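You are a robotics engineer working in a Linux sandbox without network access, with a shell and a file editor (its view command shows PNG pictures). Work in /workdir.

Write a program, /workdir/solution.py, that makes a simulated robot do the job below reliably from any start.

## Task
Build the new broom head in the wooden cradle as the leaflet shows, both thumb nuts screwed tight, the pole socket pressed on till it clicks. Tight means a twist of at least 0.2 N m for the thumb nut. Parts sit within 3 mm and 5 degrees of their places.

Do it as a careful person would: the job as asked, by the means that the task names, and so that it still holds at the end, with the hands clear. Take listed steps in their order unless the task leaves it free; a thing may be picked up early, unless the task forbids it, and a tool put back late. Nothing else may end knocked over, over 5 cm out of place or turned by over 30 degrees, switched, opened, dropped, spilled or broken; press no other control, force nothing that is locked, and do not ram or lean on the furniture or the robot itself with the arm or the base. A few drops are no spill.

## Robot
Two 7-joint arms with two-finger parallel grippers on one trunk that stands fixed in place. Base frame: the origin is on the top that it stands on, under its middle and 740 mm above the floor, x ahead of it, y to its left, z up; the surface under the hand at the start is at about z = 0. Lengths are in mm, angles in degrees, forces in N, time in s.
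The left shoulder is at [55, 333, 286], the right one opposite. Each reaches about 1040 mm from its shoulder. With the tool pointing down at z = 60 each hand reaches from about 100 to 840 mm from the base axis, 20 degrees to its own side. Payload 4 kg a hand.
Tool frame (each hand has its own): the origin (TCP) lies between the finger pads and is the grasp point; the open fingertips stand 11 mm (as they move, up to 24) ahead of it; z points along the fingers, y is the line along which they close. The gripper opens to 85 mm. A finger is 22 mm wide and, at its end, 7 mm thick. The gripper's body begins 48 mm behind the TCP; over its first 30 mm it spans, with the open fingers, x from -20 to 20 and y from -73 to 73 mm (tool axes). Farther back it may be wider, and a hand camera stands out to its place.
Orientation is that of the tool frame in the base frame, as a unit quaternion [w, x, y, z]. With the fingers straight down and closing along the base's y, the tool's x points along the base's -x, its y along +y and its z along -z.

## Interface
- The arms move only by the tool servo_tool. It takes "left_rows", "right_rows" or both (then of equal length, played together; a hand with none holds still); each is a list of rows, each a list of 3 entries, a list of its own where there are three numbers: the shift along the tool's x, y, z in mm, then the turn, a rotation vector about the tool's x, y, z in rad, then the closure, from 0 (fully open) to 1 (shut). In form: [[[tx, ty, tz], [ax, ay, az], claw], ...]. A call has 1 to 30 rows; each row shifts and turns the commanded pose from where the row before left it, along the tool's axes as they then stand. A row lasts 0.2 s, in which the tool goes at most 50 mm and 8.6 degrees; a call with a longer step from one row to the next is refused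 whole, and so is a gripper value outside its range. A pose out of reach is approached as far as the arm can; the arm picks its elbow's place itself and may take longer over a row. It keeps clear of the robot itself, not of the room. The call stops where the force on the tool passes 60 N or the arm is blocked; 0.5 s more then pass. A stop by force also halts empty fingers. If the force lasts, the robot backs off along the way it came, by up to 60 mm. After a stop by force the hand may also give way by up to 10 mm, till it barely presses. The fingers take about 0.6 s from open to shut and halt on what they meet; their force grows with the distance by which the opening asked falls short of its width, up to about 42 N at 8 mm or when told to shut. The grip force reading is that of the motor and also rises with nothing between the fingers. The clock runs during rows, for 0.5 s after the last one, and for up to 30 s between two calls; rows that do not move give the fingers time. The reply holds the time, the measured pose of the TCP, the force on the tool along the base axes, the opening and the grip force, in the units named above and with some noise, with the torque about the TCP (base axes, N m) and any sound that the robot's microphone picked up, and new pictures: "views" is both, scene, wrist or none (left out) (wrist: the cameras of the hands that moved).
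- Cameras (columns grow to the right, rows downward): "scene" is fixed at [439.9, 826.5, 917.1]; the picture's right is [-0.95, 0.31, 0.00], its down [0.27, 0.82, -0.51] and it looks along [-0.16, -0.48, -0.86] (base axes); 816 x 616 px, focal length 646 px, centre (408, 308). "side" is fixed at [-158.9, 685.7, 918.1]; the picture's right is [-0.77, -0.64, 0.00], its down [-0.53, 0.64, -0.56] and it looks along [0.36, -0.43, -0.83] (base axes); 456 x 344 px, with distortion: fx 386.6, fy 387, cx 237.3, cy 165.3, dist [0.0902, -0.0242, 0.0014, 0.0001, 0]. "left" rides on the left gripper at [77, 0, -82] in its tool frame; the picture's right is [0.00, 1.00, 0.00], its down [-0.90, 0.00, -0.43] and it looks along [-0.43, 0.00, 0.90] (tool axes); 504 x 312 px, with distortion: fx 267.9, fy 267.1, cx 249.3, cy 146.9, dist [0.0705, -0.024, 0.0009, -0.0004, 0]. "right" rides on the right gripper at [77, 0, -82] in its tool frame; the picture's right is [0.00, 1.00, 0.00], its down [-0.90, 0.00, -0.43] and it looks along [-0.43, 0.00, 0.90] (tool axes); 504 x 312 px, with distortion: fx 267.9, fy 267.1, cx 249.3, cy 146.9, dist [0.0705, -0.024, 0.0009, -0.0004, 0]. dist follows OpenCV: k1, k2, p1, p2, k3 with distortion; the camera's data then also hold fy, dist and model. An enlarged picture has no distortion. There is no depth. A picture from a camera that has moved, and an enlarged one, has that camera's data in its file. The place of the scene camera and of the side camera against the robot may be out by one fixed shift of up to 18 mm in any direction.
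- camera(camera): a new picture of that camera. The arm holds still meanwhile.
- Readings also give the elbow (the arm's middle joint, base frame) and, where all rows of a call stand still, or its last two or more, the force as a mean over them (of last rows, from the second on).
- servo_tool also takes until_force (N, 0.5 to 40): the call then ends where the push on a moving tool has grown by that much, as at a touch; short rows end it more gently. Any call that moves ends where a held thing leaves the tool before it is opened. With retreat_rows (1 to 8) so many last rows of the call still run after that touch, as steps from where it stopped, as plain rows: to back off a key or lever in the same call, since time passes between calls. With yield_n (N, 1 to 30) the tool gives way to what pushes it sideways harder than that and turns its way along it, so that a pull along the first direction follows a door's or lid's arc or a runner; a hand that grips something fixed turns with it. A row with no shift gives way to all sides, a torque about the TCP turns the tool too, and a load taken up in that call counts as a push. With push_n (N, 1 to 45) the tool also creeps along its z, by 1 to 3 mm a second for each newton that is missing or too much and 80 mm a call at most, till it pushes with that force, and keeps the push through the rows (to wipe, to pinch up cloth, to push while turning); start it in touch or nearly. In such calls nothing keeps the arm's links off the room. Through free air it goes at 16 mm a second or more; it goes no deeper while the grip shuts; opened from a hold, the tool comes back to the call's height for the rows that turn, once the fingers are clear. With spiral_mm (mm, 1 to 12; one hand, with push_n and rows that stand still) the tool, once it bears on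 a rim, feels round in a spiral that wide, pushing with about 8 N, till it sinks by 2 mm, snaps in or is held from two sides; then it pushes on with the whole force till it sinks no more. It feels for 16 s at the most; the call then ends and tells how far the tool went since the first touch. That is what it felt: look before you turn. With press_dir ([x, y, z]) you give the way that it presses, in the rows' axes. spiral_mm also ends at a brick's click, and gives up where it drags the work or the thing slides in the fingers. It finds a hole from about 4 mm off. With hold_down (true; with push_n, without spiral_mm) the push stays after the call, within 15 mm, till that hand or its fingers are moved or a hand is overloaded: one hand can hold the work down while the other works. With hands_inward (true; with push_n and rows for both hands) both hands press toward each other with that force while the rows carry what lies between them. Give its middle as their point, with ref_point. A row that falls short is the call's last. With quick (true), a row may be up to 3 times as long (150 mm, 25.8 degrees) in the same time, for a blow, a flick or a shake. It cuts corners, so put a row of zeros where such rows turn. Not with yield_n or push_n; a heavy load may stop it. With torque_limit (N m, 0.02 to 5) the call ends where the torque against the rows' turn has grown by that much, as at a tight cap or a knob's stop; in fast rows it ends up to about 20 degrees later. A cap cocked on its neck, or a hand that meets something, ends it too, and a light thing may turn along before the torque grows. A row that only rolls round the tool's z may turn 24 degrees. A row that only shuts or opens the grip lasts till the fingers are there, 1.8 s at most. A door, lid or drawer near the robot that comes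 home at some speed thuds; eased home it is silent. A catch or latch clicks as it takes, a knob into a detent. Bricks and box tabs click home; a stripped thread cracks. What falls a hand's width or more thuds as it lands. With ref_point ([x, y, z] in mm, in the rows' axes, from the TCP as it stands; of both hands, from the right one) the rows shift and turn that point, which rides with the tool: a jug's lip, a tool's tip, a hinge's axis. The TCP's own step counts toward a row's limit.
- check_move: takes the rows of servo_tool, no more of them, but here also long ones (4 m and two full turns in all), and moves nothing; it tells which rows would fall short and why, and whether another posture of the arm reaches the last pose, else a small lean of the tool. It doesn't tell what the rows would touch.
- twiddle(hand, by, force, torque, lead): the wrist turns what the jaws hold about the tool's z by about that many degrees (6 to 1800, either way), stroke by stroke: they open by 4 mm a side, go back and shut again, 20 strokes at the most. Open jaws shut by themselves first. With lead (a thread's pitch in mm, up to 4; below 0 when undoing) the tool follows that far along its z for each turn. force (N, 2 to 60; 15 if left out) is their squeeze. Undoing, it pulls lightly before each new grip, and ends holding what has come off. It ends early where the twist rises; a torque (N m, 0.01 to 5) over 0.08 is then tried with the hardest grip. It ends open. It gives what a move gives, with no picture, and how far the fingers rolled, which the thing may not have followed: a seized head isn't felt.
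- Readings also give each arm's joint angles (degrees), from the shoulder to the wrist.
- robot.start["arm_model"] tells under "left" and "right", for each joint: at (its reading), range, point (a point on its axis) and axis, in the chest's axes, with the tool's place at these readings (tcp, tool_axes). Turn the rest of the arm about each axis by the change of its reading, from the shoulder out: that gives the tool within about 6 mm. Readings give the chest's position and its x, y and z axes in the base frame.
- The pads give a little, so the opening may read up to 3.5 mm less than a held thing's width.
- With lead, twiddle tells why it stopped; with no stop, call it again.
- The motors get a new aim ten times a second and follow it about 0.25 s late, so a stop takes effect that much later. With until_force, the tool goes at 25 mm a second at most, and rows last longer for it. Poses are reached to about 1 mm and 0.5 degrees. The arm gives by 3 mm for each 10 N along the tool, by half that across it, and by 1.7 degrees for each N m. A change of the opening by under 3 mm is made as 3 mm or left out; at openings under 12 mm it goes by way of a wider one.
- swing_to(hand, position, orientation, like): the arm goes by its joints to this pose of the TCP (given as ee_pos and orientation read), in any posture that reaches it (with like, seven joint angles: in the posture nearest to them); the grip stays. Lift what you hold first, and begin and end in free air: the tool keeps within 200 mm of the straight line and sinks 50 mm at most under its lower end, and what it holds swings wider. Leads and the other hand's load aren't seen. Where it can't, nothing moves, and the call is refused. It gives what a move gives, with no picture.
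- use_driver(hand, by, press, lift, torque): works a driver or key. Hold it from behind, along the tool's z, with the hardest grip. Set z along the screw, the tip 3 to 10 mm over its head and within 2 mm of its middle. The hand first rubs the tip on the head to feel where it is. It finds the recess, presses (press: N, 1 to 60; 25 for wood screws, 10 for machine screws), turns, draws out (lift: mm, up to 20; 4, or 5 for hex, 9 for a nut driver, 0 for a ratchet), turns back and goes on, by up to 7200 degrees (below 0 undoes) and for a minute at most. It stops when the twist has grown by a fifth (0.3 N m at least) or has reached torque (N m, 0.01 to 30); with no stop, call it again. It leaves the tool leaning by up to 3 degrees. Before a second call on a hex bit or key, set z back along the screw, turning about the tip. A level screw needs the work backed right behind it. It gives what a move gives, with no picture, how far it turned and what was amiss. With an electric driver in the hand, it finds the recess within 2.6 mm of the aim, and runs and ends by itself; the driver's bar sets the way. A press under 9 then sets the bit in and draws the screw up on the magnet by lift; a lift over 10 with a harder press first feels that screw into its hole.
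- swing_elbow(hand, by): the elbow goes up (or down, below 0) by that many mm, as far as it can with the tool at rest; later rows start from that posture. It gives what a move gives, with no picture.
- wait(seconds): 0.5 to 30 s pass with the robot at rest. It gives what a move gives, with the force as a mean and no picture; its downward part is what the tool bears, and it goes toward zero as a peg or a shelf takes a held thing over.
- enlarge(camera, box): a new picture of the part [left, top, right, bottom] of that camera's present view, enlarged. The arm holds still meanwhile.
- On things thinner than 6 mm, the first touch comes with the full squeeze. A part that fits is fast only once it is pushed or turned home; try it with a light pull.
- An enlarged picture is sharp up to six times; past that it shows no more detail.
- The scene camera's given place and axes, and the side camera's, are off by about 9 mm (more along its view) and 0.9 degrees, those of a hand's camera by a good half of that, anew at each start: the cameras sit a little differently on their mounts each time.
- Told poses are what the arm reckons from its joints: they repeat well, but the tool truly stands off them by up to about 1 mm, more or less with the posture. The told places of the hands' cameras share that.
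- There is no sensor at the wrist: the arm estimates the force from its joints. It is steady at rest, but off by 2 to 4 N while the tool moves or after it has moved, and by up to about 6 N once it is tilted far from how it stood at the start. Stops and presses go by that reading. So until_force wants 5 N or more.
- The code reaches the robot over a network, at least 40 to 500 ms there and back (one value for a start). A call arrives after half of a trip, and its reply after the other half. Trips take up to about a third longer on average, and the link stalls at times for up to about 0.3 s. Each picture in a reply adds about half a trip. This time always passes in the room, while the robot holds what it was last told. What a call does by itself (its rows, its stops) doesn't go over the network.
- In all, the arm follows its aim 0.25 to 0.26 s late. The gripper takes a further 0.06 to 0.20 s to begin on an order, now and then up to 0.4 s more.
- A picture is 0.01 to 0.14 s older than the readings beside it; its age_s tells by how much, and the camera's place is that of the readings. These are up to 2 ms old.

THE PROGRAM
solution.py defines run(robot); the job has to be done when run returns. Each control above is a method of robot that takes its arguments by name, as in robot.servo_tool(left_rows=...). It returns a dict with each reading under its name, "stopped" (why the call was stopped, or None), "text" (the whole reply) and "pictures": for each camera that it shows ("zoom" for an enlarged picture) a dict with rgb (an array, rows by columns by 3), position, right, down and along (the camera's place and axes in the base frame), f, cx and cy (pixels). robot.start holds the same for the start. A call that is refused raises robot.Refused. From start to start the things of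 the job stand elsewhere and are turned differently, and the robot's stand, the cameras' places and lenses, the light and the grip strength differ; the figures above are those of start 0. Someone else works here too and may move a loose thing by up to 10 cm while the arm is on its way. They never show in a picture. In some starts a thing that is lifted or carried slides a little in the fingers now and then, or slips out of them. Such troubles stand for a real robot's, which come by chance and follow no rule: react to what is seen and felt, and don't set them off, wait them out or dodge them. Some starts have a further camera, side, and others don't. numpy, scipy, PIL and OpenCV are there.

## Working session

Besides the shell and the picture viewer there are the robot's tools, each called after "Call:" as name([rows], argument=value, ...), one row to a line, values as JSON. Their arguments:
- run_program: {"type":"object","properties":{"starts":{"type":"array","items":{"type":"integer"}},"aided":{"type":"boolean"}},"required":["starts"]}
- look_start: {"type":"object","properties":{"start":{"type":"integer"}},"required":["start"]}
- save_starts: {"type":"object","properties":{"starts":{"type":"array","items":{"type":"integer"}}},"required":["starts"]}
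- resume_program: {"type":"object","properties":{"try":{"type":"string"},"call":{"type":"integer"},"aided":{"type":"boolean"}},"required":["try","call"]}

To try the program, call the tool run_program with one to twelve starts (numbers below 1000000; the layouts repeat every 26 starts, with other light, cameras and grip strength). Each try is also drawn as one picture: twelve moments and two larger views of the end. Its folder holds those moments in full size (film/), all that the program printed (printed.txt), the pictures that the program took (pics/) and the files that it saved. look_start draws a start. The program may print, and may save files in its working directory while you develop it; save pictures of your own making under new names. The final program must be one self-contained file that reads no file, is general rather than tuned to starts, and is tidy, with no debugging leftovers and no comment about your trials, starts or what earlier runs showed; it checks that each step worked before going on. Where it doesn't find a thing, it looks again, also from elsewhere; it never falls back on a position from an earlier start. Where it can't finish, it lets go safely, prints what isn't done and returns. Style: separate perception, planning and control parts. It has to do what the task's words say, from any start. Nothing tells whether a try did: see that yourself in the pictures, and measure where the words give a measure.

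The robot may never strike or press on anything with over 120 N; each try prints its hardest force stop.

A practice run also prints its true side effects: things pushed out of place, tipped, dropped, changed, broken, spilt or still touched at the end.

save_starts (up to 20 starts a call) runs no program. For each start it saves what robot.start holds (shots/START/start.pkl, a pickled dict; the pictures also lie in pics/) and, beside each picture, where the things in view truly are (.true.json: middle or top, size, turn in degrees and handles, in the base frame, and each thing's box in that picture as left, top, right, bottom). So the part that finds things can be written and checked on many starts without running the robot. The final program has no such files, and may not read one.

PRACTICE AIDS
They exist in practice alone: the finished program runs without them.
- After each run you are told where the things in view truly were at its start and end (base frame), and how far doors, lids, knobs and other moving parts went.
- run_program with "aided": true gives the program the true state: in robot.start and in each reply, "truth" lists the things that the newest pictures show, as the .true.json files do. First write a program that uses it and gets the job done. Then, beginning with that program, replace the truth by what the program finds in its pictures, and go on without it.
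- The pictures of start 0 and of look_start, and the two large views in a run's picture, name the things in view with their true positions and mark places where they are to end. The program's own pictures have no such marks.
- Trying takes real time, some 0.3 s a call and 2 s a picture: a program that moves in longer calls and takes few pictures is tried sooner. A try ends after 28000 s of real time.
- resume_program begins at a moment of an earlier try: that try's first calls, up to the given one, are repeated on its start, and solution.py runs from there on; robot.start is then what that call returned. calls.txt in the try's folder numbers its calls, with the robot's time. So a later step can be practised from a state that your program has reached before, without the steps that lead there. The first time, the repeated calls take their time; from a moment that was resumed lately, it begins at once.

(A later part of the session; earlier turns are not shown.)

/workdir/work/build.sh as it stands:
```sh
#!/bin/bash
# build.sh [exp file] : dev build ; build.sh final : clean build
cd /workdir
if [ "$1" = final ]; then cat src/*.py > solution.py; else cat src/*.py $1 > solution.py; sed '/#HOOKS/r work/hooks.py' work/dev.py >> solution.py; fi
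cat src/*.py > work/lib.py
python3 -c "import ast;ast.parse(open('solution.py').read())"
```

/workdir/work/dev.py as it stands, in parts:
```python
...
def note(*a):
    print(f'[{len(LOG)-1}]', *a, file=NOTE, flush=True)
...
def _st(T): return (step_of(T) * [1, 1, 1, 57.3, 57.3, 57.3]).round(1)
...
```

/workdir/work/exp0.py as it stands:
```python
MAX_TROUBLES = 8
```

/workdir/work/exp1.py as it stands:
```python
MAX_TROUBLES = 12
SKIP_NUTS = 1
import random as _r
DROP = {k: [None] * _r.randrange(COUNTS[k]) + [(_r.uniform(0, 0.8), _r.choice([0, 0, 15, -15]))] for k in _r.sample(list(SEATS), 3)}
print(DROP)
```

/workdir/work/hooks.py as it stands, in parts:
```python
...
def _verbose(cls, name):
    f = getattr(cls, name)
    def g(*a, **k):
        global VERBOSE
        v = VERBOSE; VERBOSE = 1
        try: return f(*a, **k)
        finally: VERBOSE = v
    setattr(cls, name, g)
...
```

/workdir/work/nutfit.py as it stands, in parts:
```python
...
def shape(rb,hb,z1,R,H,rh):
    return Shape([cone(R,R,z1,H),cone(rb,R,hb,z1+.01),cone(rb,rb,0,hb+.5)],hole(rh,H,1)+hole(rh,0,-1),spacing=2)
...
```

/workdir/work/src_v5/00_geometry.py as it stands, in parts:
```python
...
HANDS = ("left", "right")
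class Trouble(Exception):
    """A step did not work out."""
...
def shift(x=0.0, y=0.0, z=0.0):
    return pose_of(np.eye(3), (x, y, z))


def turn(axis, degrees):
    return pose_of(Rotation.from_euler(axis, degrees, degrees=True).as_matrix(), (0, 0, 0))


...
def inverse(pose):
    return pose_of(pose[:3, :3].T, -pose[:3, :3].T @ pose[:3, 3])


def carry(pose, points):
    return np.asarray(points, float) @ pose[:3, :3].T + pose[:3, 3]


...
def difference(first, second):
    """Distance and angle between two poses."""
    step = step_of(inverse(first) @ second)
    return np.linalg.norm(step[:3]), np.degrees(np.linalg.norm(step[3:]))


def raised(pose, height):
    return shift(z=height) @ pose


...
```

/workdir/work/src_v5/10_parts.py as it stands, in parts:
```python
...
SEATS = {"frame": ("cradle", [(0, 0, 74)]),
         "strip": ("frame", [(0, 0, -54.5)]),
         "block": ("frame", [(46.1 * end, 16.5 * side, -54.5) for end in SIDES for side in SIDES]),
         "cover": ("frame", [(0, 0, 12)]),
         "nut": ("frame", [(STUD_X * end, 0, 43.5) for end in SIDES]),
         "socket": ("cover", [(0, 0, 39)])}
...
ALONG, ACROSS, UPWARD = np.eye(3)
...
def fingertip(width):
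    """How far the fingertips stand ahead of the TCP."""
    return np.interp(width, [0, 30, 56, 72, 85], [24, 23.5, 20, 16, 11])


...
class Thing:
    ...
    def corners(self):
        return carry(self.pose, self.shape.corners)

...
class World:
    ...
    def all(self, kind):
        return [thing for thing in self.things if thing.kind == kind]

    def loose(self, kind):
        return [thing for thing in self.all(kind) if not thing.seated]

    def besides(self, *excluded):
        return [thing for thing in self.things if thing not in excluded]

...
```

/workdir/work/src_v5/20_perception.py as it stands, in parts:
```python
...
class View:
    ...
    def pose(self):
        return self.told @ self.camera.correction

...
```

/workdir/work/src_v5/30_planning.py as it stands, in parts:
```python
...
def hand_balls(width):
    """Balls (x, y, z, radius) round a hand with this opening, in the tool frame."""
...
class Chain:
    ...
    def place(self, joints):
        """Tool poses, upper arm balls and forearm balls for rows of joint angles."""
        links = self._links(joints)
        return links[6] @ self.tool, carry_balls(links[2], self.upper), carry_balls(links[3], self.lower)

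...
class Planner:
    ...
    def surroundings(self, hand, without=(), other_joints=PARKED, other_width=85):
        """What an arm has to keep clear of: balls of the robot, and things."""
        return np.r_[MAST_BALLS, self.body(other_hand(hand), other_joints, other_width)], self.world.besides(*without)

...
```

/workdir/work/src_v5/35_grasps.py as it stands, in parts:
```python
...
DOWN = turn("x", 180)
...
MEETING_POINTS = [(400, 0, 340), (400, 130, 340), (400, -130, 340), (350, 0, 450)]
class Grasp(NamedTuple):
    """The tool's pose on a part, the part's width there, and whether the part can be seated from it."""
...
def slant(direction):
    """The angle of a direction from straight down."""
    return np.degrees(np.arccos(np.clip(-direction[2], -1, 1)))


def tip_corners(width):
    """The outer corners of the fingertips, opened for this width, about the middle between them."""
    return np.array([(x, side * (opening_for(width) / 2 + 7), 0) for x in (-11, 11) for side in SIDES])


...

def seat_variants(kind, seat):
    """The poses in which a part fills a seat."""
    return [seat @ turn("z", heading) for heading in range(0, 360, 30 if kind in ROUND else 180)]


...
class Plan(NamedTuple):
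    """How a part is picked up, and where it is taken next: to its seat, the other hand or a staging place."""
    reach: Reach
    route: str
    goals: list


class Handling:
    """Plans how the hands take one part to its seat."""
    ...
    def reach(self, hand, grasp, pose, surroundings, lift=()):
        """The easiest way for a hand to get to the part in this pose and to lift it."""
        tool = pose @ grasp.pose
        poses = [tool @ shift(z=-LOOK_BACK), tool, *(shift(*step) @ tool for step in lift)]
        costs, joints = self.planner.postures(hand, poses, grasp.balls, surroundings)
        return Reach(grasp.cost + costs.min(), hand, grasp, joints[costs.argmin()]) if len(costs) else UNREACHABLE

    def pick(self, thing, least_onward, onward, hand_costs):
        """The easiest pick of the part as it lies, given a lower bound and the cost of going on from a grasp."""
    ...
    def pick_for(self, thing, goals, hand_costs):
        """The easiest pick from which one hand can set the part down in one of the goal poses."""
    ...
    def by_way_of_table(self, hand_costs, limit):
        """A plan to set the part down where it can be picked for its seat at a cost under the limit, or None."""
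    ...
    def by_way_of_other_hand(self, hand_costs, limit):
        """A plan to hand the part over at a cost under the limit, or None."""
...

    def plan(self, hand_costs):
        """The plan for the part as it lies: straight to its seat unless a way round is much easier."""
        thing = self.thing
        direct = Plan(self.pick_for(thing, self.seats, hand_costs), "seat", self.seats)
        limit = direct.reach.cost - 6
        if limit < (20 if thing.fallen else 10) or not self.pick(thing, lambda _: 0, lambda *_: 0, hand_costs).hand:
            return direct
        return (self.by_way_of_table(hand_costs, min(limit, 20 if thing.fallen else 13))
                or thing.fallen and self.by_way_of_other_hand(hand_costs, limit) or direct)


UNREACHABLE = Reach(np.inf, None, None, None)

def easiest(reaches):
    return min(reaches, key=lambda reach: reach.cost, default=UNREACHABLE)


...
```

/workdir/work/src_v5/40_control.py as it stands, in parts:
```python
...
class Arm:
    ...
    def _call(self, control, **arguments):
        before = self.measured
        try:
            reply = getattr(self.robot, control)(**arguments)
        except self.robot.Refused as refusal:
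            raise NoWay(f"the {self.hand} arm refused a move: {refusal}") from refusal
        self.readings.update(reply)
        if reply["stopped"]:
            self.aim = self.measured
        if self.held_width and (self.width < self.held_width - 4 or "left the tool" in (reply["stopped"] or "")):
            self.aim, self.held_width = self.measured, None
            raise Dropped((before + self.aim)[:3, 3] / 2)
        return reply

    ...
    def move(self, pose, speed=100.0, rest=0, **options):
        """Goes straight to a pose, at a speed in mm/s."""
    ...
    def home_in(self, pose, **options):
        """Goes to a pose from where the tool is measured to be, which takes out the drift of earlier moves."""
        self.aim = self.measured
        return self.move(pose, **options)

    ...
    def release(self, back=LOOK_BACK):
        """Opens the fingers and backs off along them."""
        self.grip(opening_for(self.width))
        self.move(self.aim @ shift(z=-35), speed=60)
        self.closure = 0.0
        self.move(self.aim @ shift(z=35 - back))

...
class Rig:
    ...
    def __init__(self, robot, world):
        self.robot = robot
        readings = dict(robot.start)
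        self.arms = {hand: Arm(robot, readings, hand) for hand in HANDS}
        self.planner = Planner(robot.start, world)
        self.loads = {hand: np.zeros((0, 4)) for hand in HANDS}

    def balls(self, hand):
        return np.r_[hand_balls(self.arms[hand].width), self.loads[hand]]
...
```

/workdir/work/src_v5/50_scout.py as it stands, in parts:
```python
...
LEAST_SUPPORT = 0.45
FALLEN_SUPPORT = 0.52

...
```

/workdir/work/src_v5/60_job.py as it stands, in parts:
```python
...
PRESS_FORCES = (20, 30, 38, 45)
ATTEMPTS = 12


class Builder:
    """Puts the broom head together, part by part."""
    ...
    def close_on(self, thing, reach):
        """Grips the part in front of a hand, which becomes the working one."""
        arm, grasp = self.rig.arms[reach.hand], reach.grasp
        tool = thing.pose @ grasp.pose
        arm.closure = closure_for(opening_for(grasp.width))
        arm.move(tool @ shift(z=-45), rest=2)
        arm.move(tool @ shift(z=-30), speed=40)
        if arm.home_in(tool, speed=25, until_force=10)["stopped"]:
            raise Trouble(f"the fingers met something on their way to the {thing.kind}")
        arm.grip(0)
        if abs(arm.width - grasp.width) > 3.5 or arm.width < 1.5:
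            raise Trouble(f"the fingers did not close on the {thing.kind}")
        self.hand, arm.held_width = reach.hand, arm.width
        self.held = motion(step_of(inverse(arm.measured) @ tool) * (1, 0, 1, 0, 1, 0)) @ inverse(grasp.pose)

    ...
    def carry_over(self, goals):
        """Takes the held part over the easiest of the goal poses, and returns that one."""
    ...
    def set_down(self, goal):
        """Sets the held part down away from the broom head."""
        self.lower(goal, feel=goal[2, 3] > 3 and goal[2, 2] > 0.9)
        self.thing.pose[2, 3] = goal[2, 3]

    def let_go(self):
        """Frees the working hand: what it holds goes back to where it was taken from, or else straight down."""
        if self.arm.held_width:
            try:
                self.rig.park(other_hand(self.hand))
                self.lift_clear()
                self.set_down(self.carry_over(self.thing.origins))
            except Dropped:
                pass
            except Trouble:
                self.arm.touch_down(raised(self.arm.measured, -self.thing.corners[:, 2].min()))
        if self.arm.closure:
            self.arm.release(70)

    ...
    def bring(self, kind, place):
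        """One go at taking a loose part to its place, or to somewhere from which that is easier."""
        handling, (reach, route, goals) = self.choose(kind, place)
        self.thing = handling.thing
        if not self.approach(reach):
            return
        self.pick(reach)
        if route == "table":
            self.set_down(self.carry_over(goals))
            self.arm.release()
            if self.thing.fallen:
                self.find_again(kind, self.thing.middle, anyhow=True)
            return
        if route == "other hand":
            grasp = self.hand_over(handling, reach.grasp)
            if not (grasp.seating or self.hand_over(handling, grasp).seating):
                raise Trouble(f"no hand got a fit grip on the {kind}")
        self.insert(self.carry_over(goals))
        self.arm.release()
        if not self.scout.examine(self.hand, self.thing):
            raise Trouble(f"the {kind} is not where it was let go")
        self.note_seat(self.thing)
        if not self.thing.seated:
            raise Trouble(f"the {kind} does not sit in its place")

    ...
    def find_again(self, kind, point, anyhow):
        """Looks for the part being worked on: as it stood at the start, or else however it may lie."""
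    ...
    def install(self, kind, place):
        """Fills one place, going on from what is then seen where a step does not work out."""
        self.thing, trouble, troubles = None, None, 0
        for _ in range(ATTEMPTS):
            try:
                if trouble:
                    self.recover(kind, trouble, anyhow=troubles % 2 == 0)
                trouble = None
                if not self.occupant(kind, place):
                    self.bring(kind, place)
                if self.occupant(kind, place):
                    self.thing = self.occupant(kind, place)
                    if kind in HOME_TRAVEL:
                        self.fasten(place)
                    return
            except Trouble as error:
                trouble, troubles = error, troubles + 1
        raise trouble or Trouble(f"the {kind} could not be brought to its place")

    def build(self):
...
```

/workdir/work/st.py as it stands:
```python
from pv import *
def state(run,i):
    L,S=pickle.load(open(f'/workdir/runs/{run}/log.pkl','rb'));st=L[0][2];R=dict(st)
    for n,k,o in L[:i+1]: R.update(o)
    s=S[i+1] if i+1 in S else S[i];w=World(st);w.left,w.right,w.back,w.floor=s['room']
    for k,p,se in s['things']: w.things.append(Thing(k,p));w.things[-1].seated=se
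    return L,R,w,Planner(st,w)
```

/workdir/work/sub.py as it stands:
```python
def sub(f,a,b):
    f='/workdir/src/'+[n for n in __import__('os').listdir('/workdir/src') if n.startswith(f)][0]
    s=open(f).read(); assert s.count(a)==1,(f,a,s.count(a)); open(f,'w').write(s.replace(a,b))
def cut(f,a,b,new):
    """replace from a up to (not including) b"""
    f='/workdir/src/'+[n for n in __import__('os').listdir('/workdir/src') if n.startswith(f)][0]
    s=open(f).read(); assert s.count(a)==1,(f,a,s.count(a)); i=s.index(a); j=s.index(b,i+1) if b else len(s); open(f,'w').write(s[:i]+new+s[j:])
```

View /workdir/work/m.png

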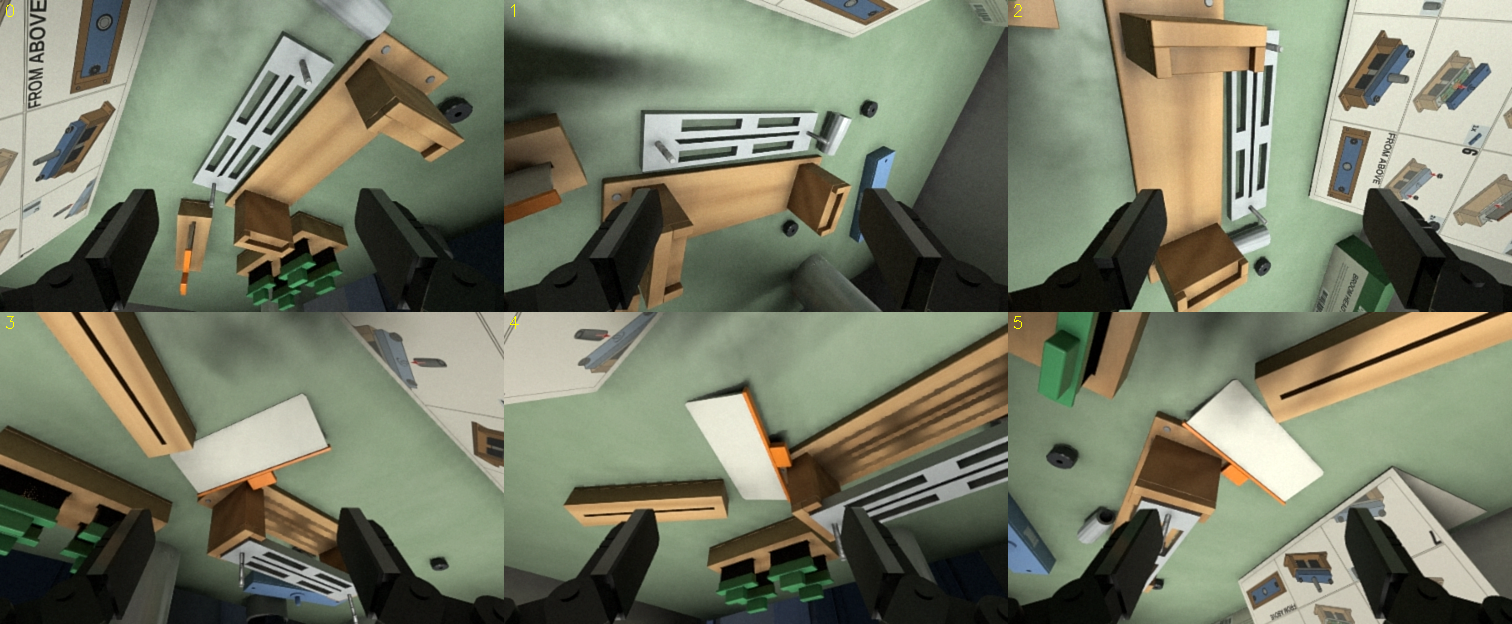

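```bash
cd /workdir/work; python3 - <<'E'
from sub import *
sub('35','''def seat_variants(kind, seat):''','''def bearings(thing):
    """The ways to bear on a thing from above with the shut fingertips, the easiest first."""
    balls, found = hand_balls(0), []
    spots = carry(thing.pose, thing.shape.balls()[:, :3])
    spots = spots[np.unique((spots - thing.middle)[:, :2] // 22, axis=0, return_index=True)[1]]
    heights = np.arange(thing.corners[:, 2].max() + 10, 2, -1)
    for spot, heading, tilt in itertools.product(spots, range(0, 360, 30), (0, -25, 25, -45, 45)):
        tool = shift(*spot[:2]) @ turn("z", heading) @ DOWN @ turn("y", tilt) @ shift(z=-fingertip(0))
        placed = carry(tool, balls[:, :3]) + heights[:, None, None] * UPWARD
        gaps = thing.shape.distance(carry(inverse(thing.pose), placed)) - balls[:, 3]
        touch = (gaps.min(1) < 0).argmax()
        if gaps[touch].min() < 0 < gaps[touch, balls[:, 2] < 15].min():
            cost = (tilt / 22) ** 2 + np.linalg.norm((spot - thing.middle)[:2]) / 20
            found.append(Grasp(cost, inverse(thing.pose) @ raised(tool, heights[touch]), 0, False))
    return sorted(found, key=lambda grasp: grasp.cost)


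def drag_ways(thing, world):
    """Level shifts along which a thing can be drawn without meeting others, by the room that they leave it."""
    points, rated = carry(thing.pose, thing.shape.points[::3]) + 2 * UPWARD, []
    for distance, heading in itertools.product((30, 55, 80), range(0, 360, 20)):
        way = distance * turn("z", heading)[:3, 0]
        moved = points + np.linspace(0 * way, way, 12)[:, None]
        gaps = np.min([other.shape.distance(carry(inverse(other.pose), moved)) for other in world.besides(thing)], 0)
        x, y = moved[..., 0], moved[..., 1]
        gaps = np.min([gaps, x - 130, world.back - x, world.left - y, y - world.right], (0, 2))
        if gaps.min() > min(gaps[0], 0) - 1:
            room = min(gaps[-1], 50) - 0.1 * np.linalg.norm(thing.middle + way - MEETING_POINTS[0] * np.r_[1, 1, 0])
            rated.append((room - 0.1 * distance, way))
    return [way for _, way in sorted(rated, key=lambda pair: -pair[0])]


def seat_variants(kind, seat):''')
sub('35','''    """How a part is picked up, and where it is taken next: to its seat, the other hand or a staging place."""''',
 '''    """How a part is got at, and its route from there: "seat", "other hand", "table" or "drag"."""''')
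cut('35','''    def plan(self, hand_costs):''','''UNREACHABLE =''','''    def by_dragging(self):
        """A plan to draw the part out to where the fingers have room, or None."""
        thing, options = self.thing, bearings(self.thing)
        for way in drag_ways(thing, self.planner.world)[:12]:
            best = UNREACHABLE
            for grasp, hand in itertools.product(options, HANDS):
                if grasp.cost < best.cost:
                    best = easiest([best, self.reach(hand, grasp, thing.pose, self.surroundings[hand], [way / 2, way])])
            if best.hand:
                return Plan(best, "drag", [shift(*way) @ thing.pose])
        return None

    def plan(self, hand_costs):
        """The plan for the part as it lies: straight to its seat unless a way round is much easier."""
        thing = self.thing
        plan = Plan(self.pick_for(thing, self.seats, hand_costs), "seat", self.seats)
        limit = plan.reach.cost - 6
        if limit > (20 if thing.fallen else 10) and self.pick(thing, lambda _: 0, lambda *_: 0, hand_costs).hand:
            plan = (self.by_way_of_table(hand_costs, min(limit, 20 if thing.fallen else 13))
                    or thing.fallen and self.by_way_of_other_hand(hand_costs, limit) or plan)
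        return thing.fallen and not plan.reach.hand and self.by_dragging() or plan


''')
E
./build.sh work/exp0.py; cat > fd.py <<'E'
from st import *
for run,i,kind in (('030_start274',100,'frame'),('030_start269',135,'strip')):
    L,R,w,pl=state(run,i)
    t=w.loose(kind)[0];t.fallen=True
    seat=w.all(SEATS[kind][0])[0].pose@shift(*SEATS[kind][1][0])
    t0=time.time();p=Handling(pl,t,seat).plan(dict(left=0,right=0));print(time.time()-t0,p.route,p.reach.hand,p.reach.cost)
    if p.route=='drag':
        tool=t.pose@p.reach.grasp.pose
        print(t.middle,tool[:3,3],slant(tool[:3,2]),(p.goals[0]-t.pose)[:3,3],len(bearings(t)),len(drag_ways(t,w)))
        t.pose=p.goals[0];p=Handling(pl,t,seat).plan(dict(left=0,right=0));print(p.route,p.reach.hand,p.reach.cost)
E
python3 fd.py
```

```text
Traceback (most recent call last):
  File "/workdir/work/fd.py", line 4, in <module>
    t=w.loose(kind)[0];t.fallen=True
      ~~~~~~~~~~~~~^^^
IndexError: list index out of range
```

```bash
cd /workdir/work; sed -i "s/'030_start274',100/'030_start274',262/" fd.py; python3 fd.py
```

```text
4.892133951187134 drag left 0.736417753310419
[374.34 -81.42  25.12] [367.69 -68.28  35.62] 1.7075472925031877e-06 [28.19 10.26  0.  ] 1013 17
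seat left 4.116728631306026e-09
1.6725578308105469 drag left 1.0601852347519798
[371.1  361.27  11.44] [384.03 356.07  38.32] 0.0 [ 28.19 -10.26   0.  ] 2143 4
other hand left 13.843936577156061
```

```bash
cd /workdir/work; python3 - <<'E'
from sub import *
sub('60','''    def let_go(self):''','''    def drag(self, reach, goal):
        """Bears on the part in front of the hand with the shut fingertips and draws it to a goal."""
        arm, tool = self.arm, self.thing.pose @ reach.grasp.pose
        arm.closure = 1.0
        arm.move(tool @ shift(z=-45), rest=3)
        arm.move(tool @ shift(z=-16), speed=40)
        arm.home_in(tool @ shift(z=6), speed=10, until_force=6)
        arm.move(raised(arm.measured, -2), speed=10)
        arm.move(goal @ inverse(self.thing.pose) @ arm.aim, speed=25, until_force=18)
        self.thing.pose = goal

    def let_go(self):''')
cut('60','''        self.pick(reach)
        if route == "table":''','''        if route == "other hand":''','''        if route == "drag":
            self.drag(reach, goals[0])
        else:
            self.pick(reach)
        if route == "table":
            self.set_down(self.carry_over(goals))
        if route in ("table", "drag"):
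            self.arm.release()
            if self.thing.fallen:
                self.find_again(kind, self.thing.middle, anyhow=True)
            return
''')
sub('40','''        if reply["stopped"]:
            raise Trouble(f"the {hand} arm was stopped on its way")''','''        if reply["stopped"]:
            self.bumps += 1
            raise (Trouble if self.bumps < 3 else RuntimeError)(f"the {hand} arm was stopped on its way")''')
sub('40','''        self.loads = {hand: np.zeros((0, 4)) for hand in HANDS}
''','''        self.loads = {hand: np.zeros((0, 4)) for hand in HANDS}
        self.bumps = 0
''')
sub('50','FALLEN_SUPPORT = 0.52','FALLEN_SUPPORT = 0.55')
E
cat >> hooks.py <<'E'
_verbose(Builder, 'drag')
E
cat > exp2.py <<'E'
MAX_TROUBLES = 12
SKIP_NUTS = 1
RESUME = ('030_start274', 82)
LOST = (380, -82, 25)
STOP_AFTER = 'strip'
E
sed -n 78,86p ../runs/030_start274/calls.txt | cut -c1-200; sed -n 108,116p ../runs/030_start269/calls.txt | cut -c1-200;  ./build.sh work/exp2.py
```

```text
78 227.9 s servo_tool
79 229.0 s servo_tool
80 230.9 s servo_tool
81 232.6 s servo_tool
82 234.1 s servo_tool
83 235.4 s servo_tool
84 236.6 s servo_tool
85 240.0 s swing_to
86 240.2 s camera
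108 239.1 s servo_tool
109 239.8 s servo_tool
110 241.8 s swing_to
111 243.4 s servo_tool
112 245.0 s servo_tool
113 246.9 s swing_to
114 248.8 s swing_to
115 248.9 s camera
116 248.9 s enlarge
```

```bash
cd /workdir/work; python3 - <<'E'
from sub import *
sub('40','''raise (Trouble if self.bumps < 3 else RuntimeError)(f"the''','''raise Trouble(f"the''')
sub('60','''            except Trouble as error:
                trouble, troubles''','''            except Trouble as error:
                if self.rig.bumps >= MOST_BUMPS:
                    raise
                trouble, troubles''')
sub('60','''ATTEMPTS = 12
''','''ATTEMPTS = 12
MOST_BUMPS = 3
''')
E
sed -i "s/274', 82/274', 84/" exp2.py; ./build.sh work/exp2.py
```

```text
(no output)
```

Call:
resume_program(try="030_start274", call=84, aided=true)

```text
start 274: the program ran to its end; ended at 245 s after 2 calls; force stops 0; side effects: none; picture: runs/031_start274/film.png
truly, at the start (base frame, mm): slotted frame middle [395.0, -84.0, 25.0], turned -88.0 degrees; bristle block middle [154.0, 181.0, 50.0], turned -92.0 degrees; bristle block middle [210.0, 179.0, 50.0], turned -92.0 degrees; bristle block middle [150.0, 81.0, 50.0], turned -92.0 degrees; bristle block middle [206.0, 79.0, 50.0], turned -92.0 degrees; squeegee strip middle [350.0, 177.0, 50.0], turned -72.0 degrees; head cover middle [230.0, -453.0, 23.0], turned 17.0 degrees; thumb nut middle [212.0, -218.0, 8.0], turned -6.0 degrees; thumb nut middle [424.0, -326.0, 8.0], turned 159.0 degrees; pole socket middle [384.0, -243.0, 15.0], turned 176.0 degrees; leaflet middle [613.0, -17.0, 133.0], turned -90.0 degrees; strip holder middle [349.0, 176.0, 15.0], turned -72.0 degrees; refill carton middle [660.0, -530.0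, 60.0], turned -96.0 degrees
truly, at the end (base frame, mm): slotted frame middle [375.0, -82.0, 25.0], turned -89.0 degrees; bristle block middle [154.0, 181.0, 50.0], turned -92.0 degrees; bristle block middle [210.0, 179.0, 50.0], turned -92.0 degrees; bristle block middle [150.0, 81.0, 50.0], turned -92.0 degrees; bristle block middle [206.0, 79.0, 50.0], turned -92.0 degrees; squeegee strip middle [350.0, 177.0, 50.0], turned -72.0 degrees; head cover middle [230.0, -453.0, 23.0], turned 17.0 degrees; thumb nut middle [212.0, -218.0, 8.0], turned -6.0 degrees; thumb nut middle [424.0, -326.0, 8.0], turned 159.0 degrees; pole socket middle [384.0, -243.0, 15.0], turned 176.0 degrees
Stopped because min() iterable argument is empty. Not done: frame, strip, block, block, block, block, cover, nut, nut, socket.
```

```bash
cd /workdir/work; sed -i "/^LOST/d" exp2.py; ./build.sh work/exp2.py
```

```text
(no output)
```

Call:
resume_program(try="030_start274", call=84, aided=true)

```text
start 274: the program crashed; ended at 237 s after 0 calls; force stops 0; side effects: none; picture: runs/032_start274/film.png
truly, at the start (base frame, mm): slotted frame middle [395.0, -84.0, 25.0], turned -88.0 degrees; bristle block middle [154.0, 181.0, 50.0], turned -92.0 degrees; bristle block middle [210.0, 179.0, 50.0], turned -92.0 degrees; bristle block middle [150.0, 81.0, 50.0], turned -92.0 degrees; bristle block middle [206.0, 79.0, 50.0], turned -92.0 degrees; squeegee strip middle [350.0, 177.0, 50.0], turned -72.0 degrees; head cover middle [230.0, -453.0, 23.0], turned 17.0 degrees; thumb nut middle [212.0, -218.0, 8.0], turned -6.0 degrees; thumb nut middle [424.0, -326.0, 8.0], turned 159.0 degrees; pole socket middle [384.0, -243.0, 15.0], turned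 176.0 degrees; leaflet middle [613.0, -17.0, 133.0], turned -90.0 degrees; strip holder middle [349.0, 176.0, 15.0], turned -72.0 degrees; refill carton middle [660.0, -530.0, 60.0], turned -96.0 degrees
truly, at the end (base frame, mm): slotted frame middle [375.0, -82.0, 25.0], turned -89.0 degrees; bristle block middle [154.0, 181.0, 50.0], turned -92.0 degrees; bristle block middle [210.0, 179.0, 50.0], turned -92.0 degrees; bristle block middle [150.0, 81.0, 50.0], turned -92.0 degrees; bristle block middle [206.0, 79.0, 50.0], turned -92.0 degrees; squeegee strip middle [350.0, 177.0, 50.0], turned -72.0 degrees; head cover middle [230.0, -453.0, 23.0], turned 17.0 degrees; thumb nut middle [212.0, -218.0, 8.0], turned -6.0 degrees; thumb nut middle [424.0, -326.0, 8.0], turned 159.0 degrees; pole socket middle [384.0, -243.0, 15.0], turned 176.0 degrees; leaflet middle [613.0, -17.0, 133.0], turned -90.0 degrees; strip holder middle [349.0, 176.0, 15.0], turned -72.0 degrees; bristle holder middle [180.0, 130.0, 18.0], turned -92.0 degrees
Traceback (most recent call last):
  File "solution.py", line 2649, in run
    try: _run(Rec(robot))
         ~~~~^^^^^^^^^^^^
  File "solution.py", line 2457, in run
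    builder = Builder(robot)
  File "solution.py", line 2537, in _binit
    for t in w.loose(k): s.note_seat(t)
                         ~~~~~~~~~~~^^^
  File "solution.py", line 2289, in note_seat
    for seat in [self.seat(thing.kind, place) for place in SEATS[thing.kind][1]]:
                 ~~~~~~~~~^^^^^^^^^^^^^^^^^^^
  File "solution.py", line 2072, in seat
    return self.base_of(kind).pose @ shift(*place)
           ~~~~~~~~~~~~^^^^^^
  File "solution.py", line 2069, in base_of
    return self.world.all(SEATS[kind][0])[0]
           ~~~~~~~~~~~~~~~~~~~~~~~~~~~~~~^^^
IndexError: list index out of range
```

```bash
cd /workdir/work; sed -i 's/for t in w.loose(k): s.note_seat(t)/for t in w.loose(k) if w.all(SEATS[k][0]) else []: s.note_seat(t)/' dev.py; ./build.sh work/exp2.py
```

```text
(no output)
```

Call:
resume_program(try="030_start274", call=84, aided=true)

```text
start 274: the program crashed; ended at 426 s after 78 calls; force stops 0; side effects: none; picture: runs/033_start274/film.png
truly, at the start (base frame, mm): slotted frame middle [395.0, -84.0, 25.0], turned -88.0 degrees; bristle block middle [154.0, 181.0, 50.0], turned -92.0 degrees; bristle block middle [210.0, 179.0, 50.0], turned -92.0 degrees; bristle block middle [150.0, 81.0, 50.0], turned -92.0 degrees; bristle block middle [206.0, 79.0, 50.0], turned -92.0 degrees; squeegee strip middle [350.0, 177.0, 50.0], turned -72.0 degrees; head cover middle [230.0, -453.0, 23.0], turned 17.0 degrees; thumb nut middle [212.0, -218.0, 8.0], turned -6.0 degrees; thumb nut middle [424.0, -326.0, 8.0], turned 159.0 degrees; pole socket middle [384.0, -243.0, 15.0], turned 176.0 degrees; leaflet middle [613.0, -17.0, 133.0], turned -90.0 degrees; strip holder middle [349.0, 176.0, 15.0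], turned -72.0 degrees; refill carton middle [660.0, -530.0, 60.0], turned -96.0 degrees
truly, at the end (base frame, mm): slotted frame middle [300.0, -90.0, 99.0], turned -90.0 degrees; bristle block middle [154.0, 181.0, 50.0], turned -92.0 degrees; bristle block middle [210.0, 179.0, 50.0], turned -92.0 degrees; bristle block middle [150.0, 81.0, 50.0], turned -92.0 degrees; bristle block middle [206.0, 79.0, 50.0], turned -92.0 degrees; squeegee strip middle [350.0, 177.0, 50.0], turned -72.0 degrees; head cover middle [230.0, -453.0, 23.0], turned 17.0 degrees; thumb nut middle [212.0, -218.0, 8.0], turned -6.0 degrees; thumb nut middle [424.0, -326.0, 8.0], turned 159.0 degrees; pole socket middle [384.0, -243.0, 15.0], turned 176.0 degrees; leaflet middle [613.0, -17.0, 133.0], turned -90.0 degrees; strip holder middle [349.0, 176.0, 15.0], turned -72.0 degrees; bristle holder middle [180.0, 130.0, 18.0], turned -92.0 degrees
stop
```

```bash
cd /workdir/work; cut -c1-220 ../runs/033_start274/notes.txt
```

```text
[84] bring TROUBLE no frame was found that a hand can take
[84] let_go 1
[90] take_stock missing [] cr0.00 le0.00 ca0.00 co0.00 st0.00 st0.00 bl0.00 bl0.00 bl0.00 nu0.00 fr0.50 bl0.44 bl0.00 so0.42 nu0.65
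[90] recover 
[90] plan 
[90] bring TROUBLE no frame was found that a hand can take
[90] let_go 1
[105] make_sure [373.9 -81.8  25.3] -> 0.92 [374.4 -81.5  25. ] TRUE-EST [ 0.6 -0.5  0. ] tilt 0/0
[105] find_fallen frame True
[105] recover 
[105] plan drag left 0.7 w0 4s
[111] inspect frame l True sup 0.84 mid [374.4 -81.9  25. ] moved [-0.4 -0.  -0.   0.   0.   0.2] TRUE-EST [ 0.6 -0.1  0. ] tilt 0/0
[113] inspect frame l True sup 0.83 mid [374.8 -81.9  25. ] moved [-0.  -0.4  0.   0.   0.  -0. ] TRUE-EST [ 0.2 -0.1  0. ] tilt 0/0
[114]    313s/110 servo l [368.4, -69.2, 80.6] w 0.0 j7 -22.8 F[0.4, -1.1, -0.3] M[0.22, -0.04, -0.02]  
[115]    315s/112 servo l [368.0, -68.8, 51.6] w 0.0 j7 -22.9 F[2.4, 1.5, 0.9] M[-0.25, 0.3, 0.03]  
[116]    318s/117 servo l [368.2, -69.1, 35.9] w 0.0 j7 -22.9 F[1.5, -0.6, -0.2] M[0.04, 0.11, 0.27] {'until_force': 6} stopped in row 12 (left hand): the force on the tool changed by as much as was asked; the commanded 
[117]    319s/119 servo l [368.3, -69.2, 35.8] w 0.0 j7 -22.9 F[0.7, 0.9, 3.5] M[-0.03, 0.11, 0.28]  
[118]    321s/124 servo l [396.0, -58.7, 36.0] w 0.0 j7 -19.6 F[-0.6, 0.3, 3.4] M[-0.07, -0.07, -0.1] {'until_force': 18} 
[137] make_sure [404.7 -66.4  25.2] -> 0.88 [402.1 -65.5  24.7] TRUE-EST [ 0.9 -0.5  0.3] tilt 0/0
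[137] find_fallen frame True
[137] bring ----- seated False h inf real 193
[137] plan seat left 0.0 w56 0s
[142] inspect frame l True sup 0.79 mid [402.3 -65.9  24.7] moved [-0.4 -0.2  0.   0.  -0.   0.1] TRUE-EST [ 0.7 -0.1  0.3] tilt 0/0
[144] inspect frame l True sup 0.79 mid [402.5 -66.3  24.7] moved [-0.3 -0.2  0.  -0.  -0.   0.1] TRUE-EST [0.5 0.3 0.3] tilt 0/0
[150] pick left cost 0.0 tilt 0 w 56.1 t 407
[154] touch_down err [ 0.3 -0.6  0.1] F [1.4, 0.9, 0.7]
[162] examine frame l True sup 0.86 mid [299.7 -90.3  98.6] moved [ 0.7  0.5  0.1 -0.2 -0.   0.1] TRUE-EST [0.3 0.3 0.4] tilt 0/0
[162] bring ----- seated True h 0.0 real 266
```

```bash
cd /workdir/work; python3 - <<'E'
from sub import *
sub('60','arm.move(raised(arm.measured, -2), speed=10)','arm.move(raised(arm.measured, -3), speed=10)')
E
cat > exp2.py <<'E'
MAX_TROUBLES = 12
SKIP_NUTS = 1
RESUME = ('030_start269', 112)
LOST = (401, 378, 289)
STOP_AFTER = 'block'
E
./build.sh work/exp2.py
```

```text
(no output)
```

Call:
resume_program(try="030_start269", call=112, aided=true)

```text
start 269: the program crashed; ended at 766 s after 265 calls; force stops 0; side effects: none; picture: runs/034_start269/film.png
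truly, at the start (base frame, mm): slotted frame middle [423.0, 103.0, 25.0], turned 84.0 degrees; bristle block middle [156.0, 536.0, 50.0], turned -95.0 degrees; bristle block middle [212.0, 531.0, 50.0], turned -95.0 degrees; bristle block middle [148.0, 436.0, 50.0], turned -95.0 degrees; bristle block middle [203.0, 432.0, 50.0], turned -95.0 degrees; squeegee strip middle [395.0, 519.0, 50.0], turned -126.0 degrees; head cover middle [124.0, 24.0, 23.0], turned -73.0 degrees; thumb nut middle [181.0, 248.0, 8.0], turned 64.0 degrees; thumb nut middle [377.0, -87.0, 8.0], turned -65.0 degrees; pole socket middle [234.0, 118.0, 15.0], turned 75.0 degrees; leaflet middle [624.0, 210.0, 133.0], turned -90.0 degrees; bristle holder middle [180.0, 484.0, 18.0], turned -95.0 degrees; strip holder middle [395.0, 520.0, 15.0], turned -126.0 degrees
truly, at the end (base frame, mm): slotted frame middle [301.0, 210.0, 99.0], turned 90.0 degrees; bristle block middle [156.0, 536.0, 50.0], turned -95.0 degrees; bristle block middle [212.0, 531.0, 50.0], turned -95.0 degrees; bristle block middle [148.0, 436.0, 50.0], turned -95.0 degrees; bristle block middle [203.0, 432.0, 50.0], turned -95.0 degrees; squeegee strip middle [301.0, 211.0, 64.0], turned -90.0 degrees; head cover middle [124.0, 24.0, 23.0], turned -73.0 degrees; thumb nut middle [181.0, 248.0, 8.0], turned 64.0 degrees; thumb nut middle [377.0, -87.0, 8.0], turned -65.0 degrees; pole socket middle [234.0, 118.0, 15.0], turned 75.0 degrees; leaflet middle [624.0, 210.0, 133.0], turned -90.0 degrees; strip holder middle [395.0, 519.0, 15.0], turned -126.0 degrees; bristle holder middle [180.0, 484.0, 18.0], turned -95.0 degrees
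stop
```

```bash
cd /workdir/work; cut -c1-200 ../runs/034_start269/notes.txt
```

```text
[112] let_go 1
[119] examine frame l True sup 0.86 mid [299.8 210.2  98.5] moved [-0.  -0.8  0.1 -0.2 -0.1 -0.1] TRUE-EST [ 0.2 -0.2  0.5] tilt 0/0
[135] make_sure [370.7 360.5  12.9] -> 0.87 [371.1 361.4  11.4] TRUE-EST [-0.1 -0.4 -0.4] tilt 76/76
[135] find_fallen strip True
[135] recover 
[135] plan drag left 1.1 w0 1s
[138] inspect strip l True sup 0.80 mid [370.9 361.2  11.4] moved [-0.1 -0.1  0.3  0.  -0.1 -0. ] TRUE-EST [ 0.1 -0.2 -0.4] tilt 76/76
[140] inspect strip l True sup 0.83 mid [370.9 361.2  11.4] moved [ 0.  -0.   0.   0.  -0.1 -0. ] TRUE-EST [ 0.1 -0.2 -0.4] tilt 76/76
[141]    293s/70 servo l [383.2, 355.9, 83.1] w 0.0 j7 18.7 F[-0.6, 0.0, 0.1] M[0.0, -0.01, 0.15]  
[142]    294s/72 servo l [383.3, 356.0, 53.9] w 0.0 j7 20.9 F[-2.0, -0.3, 1.8] M[0.01, -0.27, 0.24]  
[143]    297s/75 servo l [383.5, 355.6, 39.2] w 0.0 j7 21.8 F[-1.0, 0.3, 1.7] M[-0.05, 0.08, 0.13] {'until_force': 6} stopped in row 11 (left hand): the force on the tool changed by as much as was ask
[144]    298s/77 servo l [383.4, 355.6, 39.1] w 0.0 j7 21.9 F[-2.0, 0.2, 8.5] M[-0.08, 0.18, 0.12]  
[145]    300s/80 servo l [412.6, 345.8, 36.2] w 0.0 j7 19.9 F[-2.3, -2.0, 1.6] M[0.14, -0.28, 0.07] {'until_force': 18} 
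[164] make_sure [406.3 347.6  10.9] -> 0.83 [376.8 359.6  11.4] TRUE-EST [ 0.2  0.4 -0.4] tilt 77/76
[164] find_fallen strip True
[164] bring ----- seated False h inf real 125
[164] plan drag left 0.9 w0 2s
[167] inspect strip l True sup 0.79 mid [376.6 359.6  11.4] moved [-0.1 -0.   0.1 -0.  -0.  -0. ] TRUE-EST [ 0.4  0.4 -0.4] tilt 77/76
[169] inspect strip l True sup 0.83 mid [376.8 359.7  11.4] moved [ 0.2  0.  -0.1 -0.  -0.  -0. ] TRUE-EST [ 0.2  0.3 -0.4] tilt 77/76
[170]    348s/146 servo l [389.8, 354.2, 83.7] w 0.0 j7 11.2 F[-1.2, -0.1, -0.2] M[-0.03, -0.09, 0.09]  
[171]    349s/148 servo l [389.7, 355.1, 54.4] w 0.0 j7 12.3 F[-0.8, -0.9, 0.2] M[0.09, -0.15, 0.16]  
[172]    352s/152 servo l [390.3, 353.4, 39.1] w 0.0 j7 12.1 F[0.3, -1.2, 2.0] M[0.02, -0.01, 0.11] {'until_force': 6} stopped in row 11 (left hand): the force on the tool changed by as much as was as
[173]    353s/153 servo l [390.3, 352.7, 38.4] w 0.0 j7 12.2 F[-0.6, -2.6, 6.8] M[-0.06, 0.06, 0.16]  
[174]    355s/157 servo l [418.0, 342.8, 35.8] w 0.0 j7 10.1 F[-2.0, 0.7, 0.8] M[-0.12, -0.2, 0.1] {'until_force': 18} 
[192] make_sure [404.3 348.2  11.3] -> 0.85 [383.2 357.6  11.3] TRUE-EST [-0.2  0.4 -0.3] tilt 77/76
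[192] find_fallen strip True
[192] bring ----- seated False h inf real 196
[192] plan drag left 0.9 w0 2s
[195] inspect strip l True sup 0.79 mid [383.  357.7  11.3] moved [-0.2 -0.   0.  -0.  -0.  -0. ] TRUE-EST [ 0.   0.3 -0.3] tilt 77/76
[197] inspect strip l True sup 0.83 mid [382.9 357.5  11.3] moved [-0.  -0.   0.1 -0.  -0.  -0. ] TRUE-EST [ 0.1  0.5 -0.3] tilt 77/76
[198]    398s/216 servo l [395.1, 352.2, 82.7] w 0.0 j7 10.6 F[-0.4, -0.7, -0.3] M[0.04, -0.07, 0.17]  
[199]    399s/218 servo l [395.3, 351.7, 54.0] w 0.0 j7 11.4 F[-0.1, 0.0, -0.1] M[-0.1, 0.05, 0.04]  
[200]    402s/222 servo l [396.0, 350.7, 38.2] w 0.0 j7 11.5 F[-0.7, 0.5, 0.7] M[-0.16, -0.11, 0.28] {'until_force': 6} stopped in row 11 (left hand): the force on the tool changed by as much as was a
[201]    402s/224 servo l [396.1, 351.0, 38.1] w 0.0 j7 11.8 F[-1.0, -3.2, 7.9] M[-0.08, 0.1, 0.21]  
[202]    404s/227 servo l [418.8, 333.0, 35.9] w 0.0 j7 8.6 F[-3.4, 1.6, 4.2] M[-0.02, -0.05, 0.07] {'until_force': 18} 
[221] make_sure [402.1 342.7  12.5] -> 0.85 [390.9 348.9  11.3] TRUE-EST [ 0.1  0.1 -0.3] tilt 78/78
[221] find_fallen strip True
[221] bring ----- seated False h inf real 267
[221] plan drag left 0.8 w0 2s
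[224] inspect strip l True sup 0.84 mid [390.9 348.6  11.3] moved [ 0.2 -0.1  0.3  0.  -0.1 -0. ] TRUE-EST [ 0.1  0.4 -0.3] tilt 78/78
[226] inspect strip l True sup 0.83 mid [390.7 348.7  11.3] moved [-0.3  0.  -0.  -0.   0.   0. ] TRUE-EST [ 0.3  0.3 -0.3] tilt 78/78
[227]    448s/288 servo l [402.9, 342.5, 82.9] w 0.0 j7 1.9 F[-0.1, -0.7, 0.6] M[0.01, 0.02, 0.16]  
[228]    450s/290 servo l [403.1, 342.6, 53.9] w 0.0 j7 1.9 F[-1.8, 1.2, 1.0] M[-0.17, -0.2, 0.16]  
[229]    452s/293 servo l [402.7, 341.7, 37.4] w 0.0 j7 2.3 F[-0.5, 0.3, 0.2] M[-0.15, 0.1, 0.1] {'until_force': 6} stopped in row 11 (left hand): the force on the tool changed by as much as was asked
[230]    453s/295 servo l [402.7, 341.7, 37.3] w 0.0 j7 2.4 F[-2.6, -1.0, 7.3] M[-0.18, 0.22, 0.11]  
[231]    455s/298 servo l [431.4, 333.3, 34.8] w 0.0 j7 1.0 F[-4.6, 1.4, 3.2] M[-0.05, -0.21, 0.09] {'until_force': 18} 
[250] make_sure [414.6 339.8  11.1] -> 0.78 [400.3 347.2  11.2] TRUE-EST [-0.3 -0.2 -0.2] tilt 77/76
[250] find_fallen strip True
[250] bring ----- seated False h inf real 342
[250] plan other hand left 13.9 w31.4 4s
[253] inspect strip l True sup 0.85 mid [400.3 347.3  11.2] moved [-0.1  0.  -0.   0.   0.   0. ] TRUE-EST [-0.3 -0.3 -0.2] tilt 77/76
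[256] inspect strip l True sup 0.75 mid [400.  347.4  11.2] moved [-0.3  0.  -0.   0.   0.   0. ] TRUE-EST [-0.  -0.4 -0.2] tilt 77/76
[259] pick TROUBLE the fingers met something on their way to the strip
[259] bring TROUBLE the fingers met something on their way to the strip
[262] let_go 1
[268] examine frame l True sup 0.91 mid [300.4 210.4  98.7] moved [-0.3 -0.1  0.3  0.   0.1 -0.3] TRUE-EST [-0.4 -0.4  0.3] tilt 0/0
[283] make_sure [400.2 348.2  11.7] -> 0.85 [400.5 348.3  11.1] TRUE-EST [-0.5 -0.3 -0.1] tilt 77/76
[283] find_fallen strip True
[283] recover 
[283] plan other hand left 13.7 w31.4 4s
[287] inspect strip l True sup 0.85 mid [400.6 348.5  11.1] moved [ 0.   0.1 -0.2  0.   0.   0. ] TRUE-EST [-0.6 -0.5 -0.1] tilt 77/76
[290] inspect strip l True sup 0.77 mid [400.4 348.6  11.1] moved [-0.3  0.  -0.  -0.  -0.  -0. ] TRUE-EST [-0.4 -0.6 -0.1] tilt 77/76
[293] pick TROUBLE the fingers met something on their way to the strip
[293] bring TROUBLE the fingers met something on their way to the strip
[296] let_go 1
[302] examine frame l True sup 0.91 mid [300.2 210.4  98.6] moved [-0.4 -0.4  0.2 -0.   0.1 -0.3] TRUE-EST [-0.2 -0.4  0.4] tilt 0/0
[317] make_sure [400.  348.7  11.3] -> 0.87 [400.2 349.1  11.5] TRUE-EST [-0.2 -0.1 -0.5] tilt 77/76
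[317] find_fallen strip True
[317] recover 
[317] plan other hand left 13.6 w31.4 4s
[321] inspect strip l True sup 0.85 mid [400.4 349.4  11.5] moved [ 0.   0.1 -0.3  0.   0.   0. ] TRUE-EST [-0.4 -0.4 -0.5] tilt 77/76
[324] inspect strip l True sup 0.74 mid [400.5 349.5  11.5] moved [ 0.1  0.  -0.1 -0.  -0.  -0. ] TRUE-EST [-0.5 -0.5 -0.5] tilt 77/76
[330] pick left cost 13.6 tilt 30 w 32.0 t 629
[334] watch strip l True sup 0.83 mid [350.   -1.2 443.8] moved [ 0.3  1.   0.3  0.7 -0.2  0.2] TRUE-EST [ 1.  -0.8 -0.8] tilt 136/136
[343] hand_over right w 3.8 t 695
[351] watch strip r True sup 0.85 mid [400.  124.9 340.3] moved [-1.2  0.4  0.1 -0.3  0.3 -0.1] TRUE-EST [-0.   0.1 -0.3] tilt 90/90
[362] hand_over left w 9.0 t 744
[364] line_up frame l None sup 0.76 mid [300.4 210.4  98.4] moved [-0.3 -0.2  0.   0.   0.  -0.2] TRUE-EST [-0.4 -0.4  0.6] tilt 0/0
[368] touch_down err [ 0.5 -0.2  0.4] F [-1.4, 0.3, 3.2]
[377] examine strip l True sup 0.90 mid [301.1 210.1  63.7] moved [-0.4  0.1  0.   0.4  0.3  0.1] TRUE-EST [-0.1  0.9  0.3] tilt 0/1
[377] bring ----- seated True h 0.0 real 770
```

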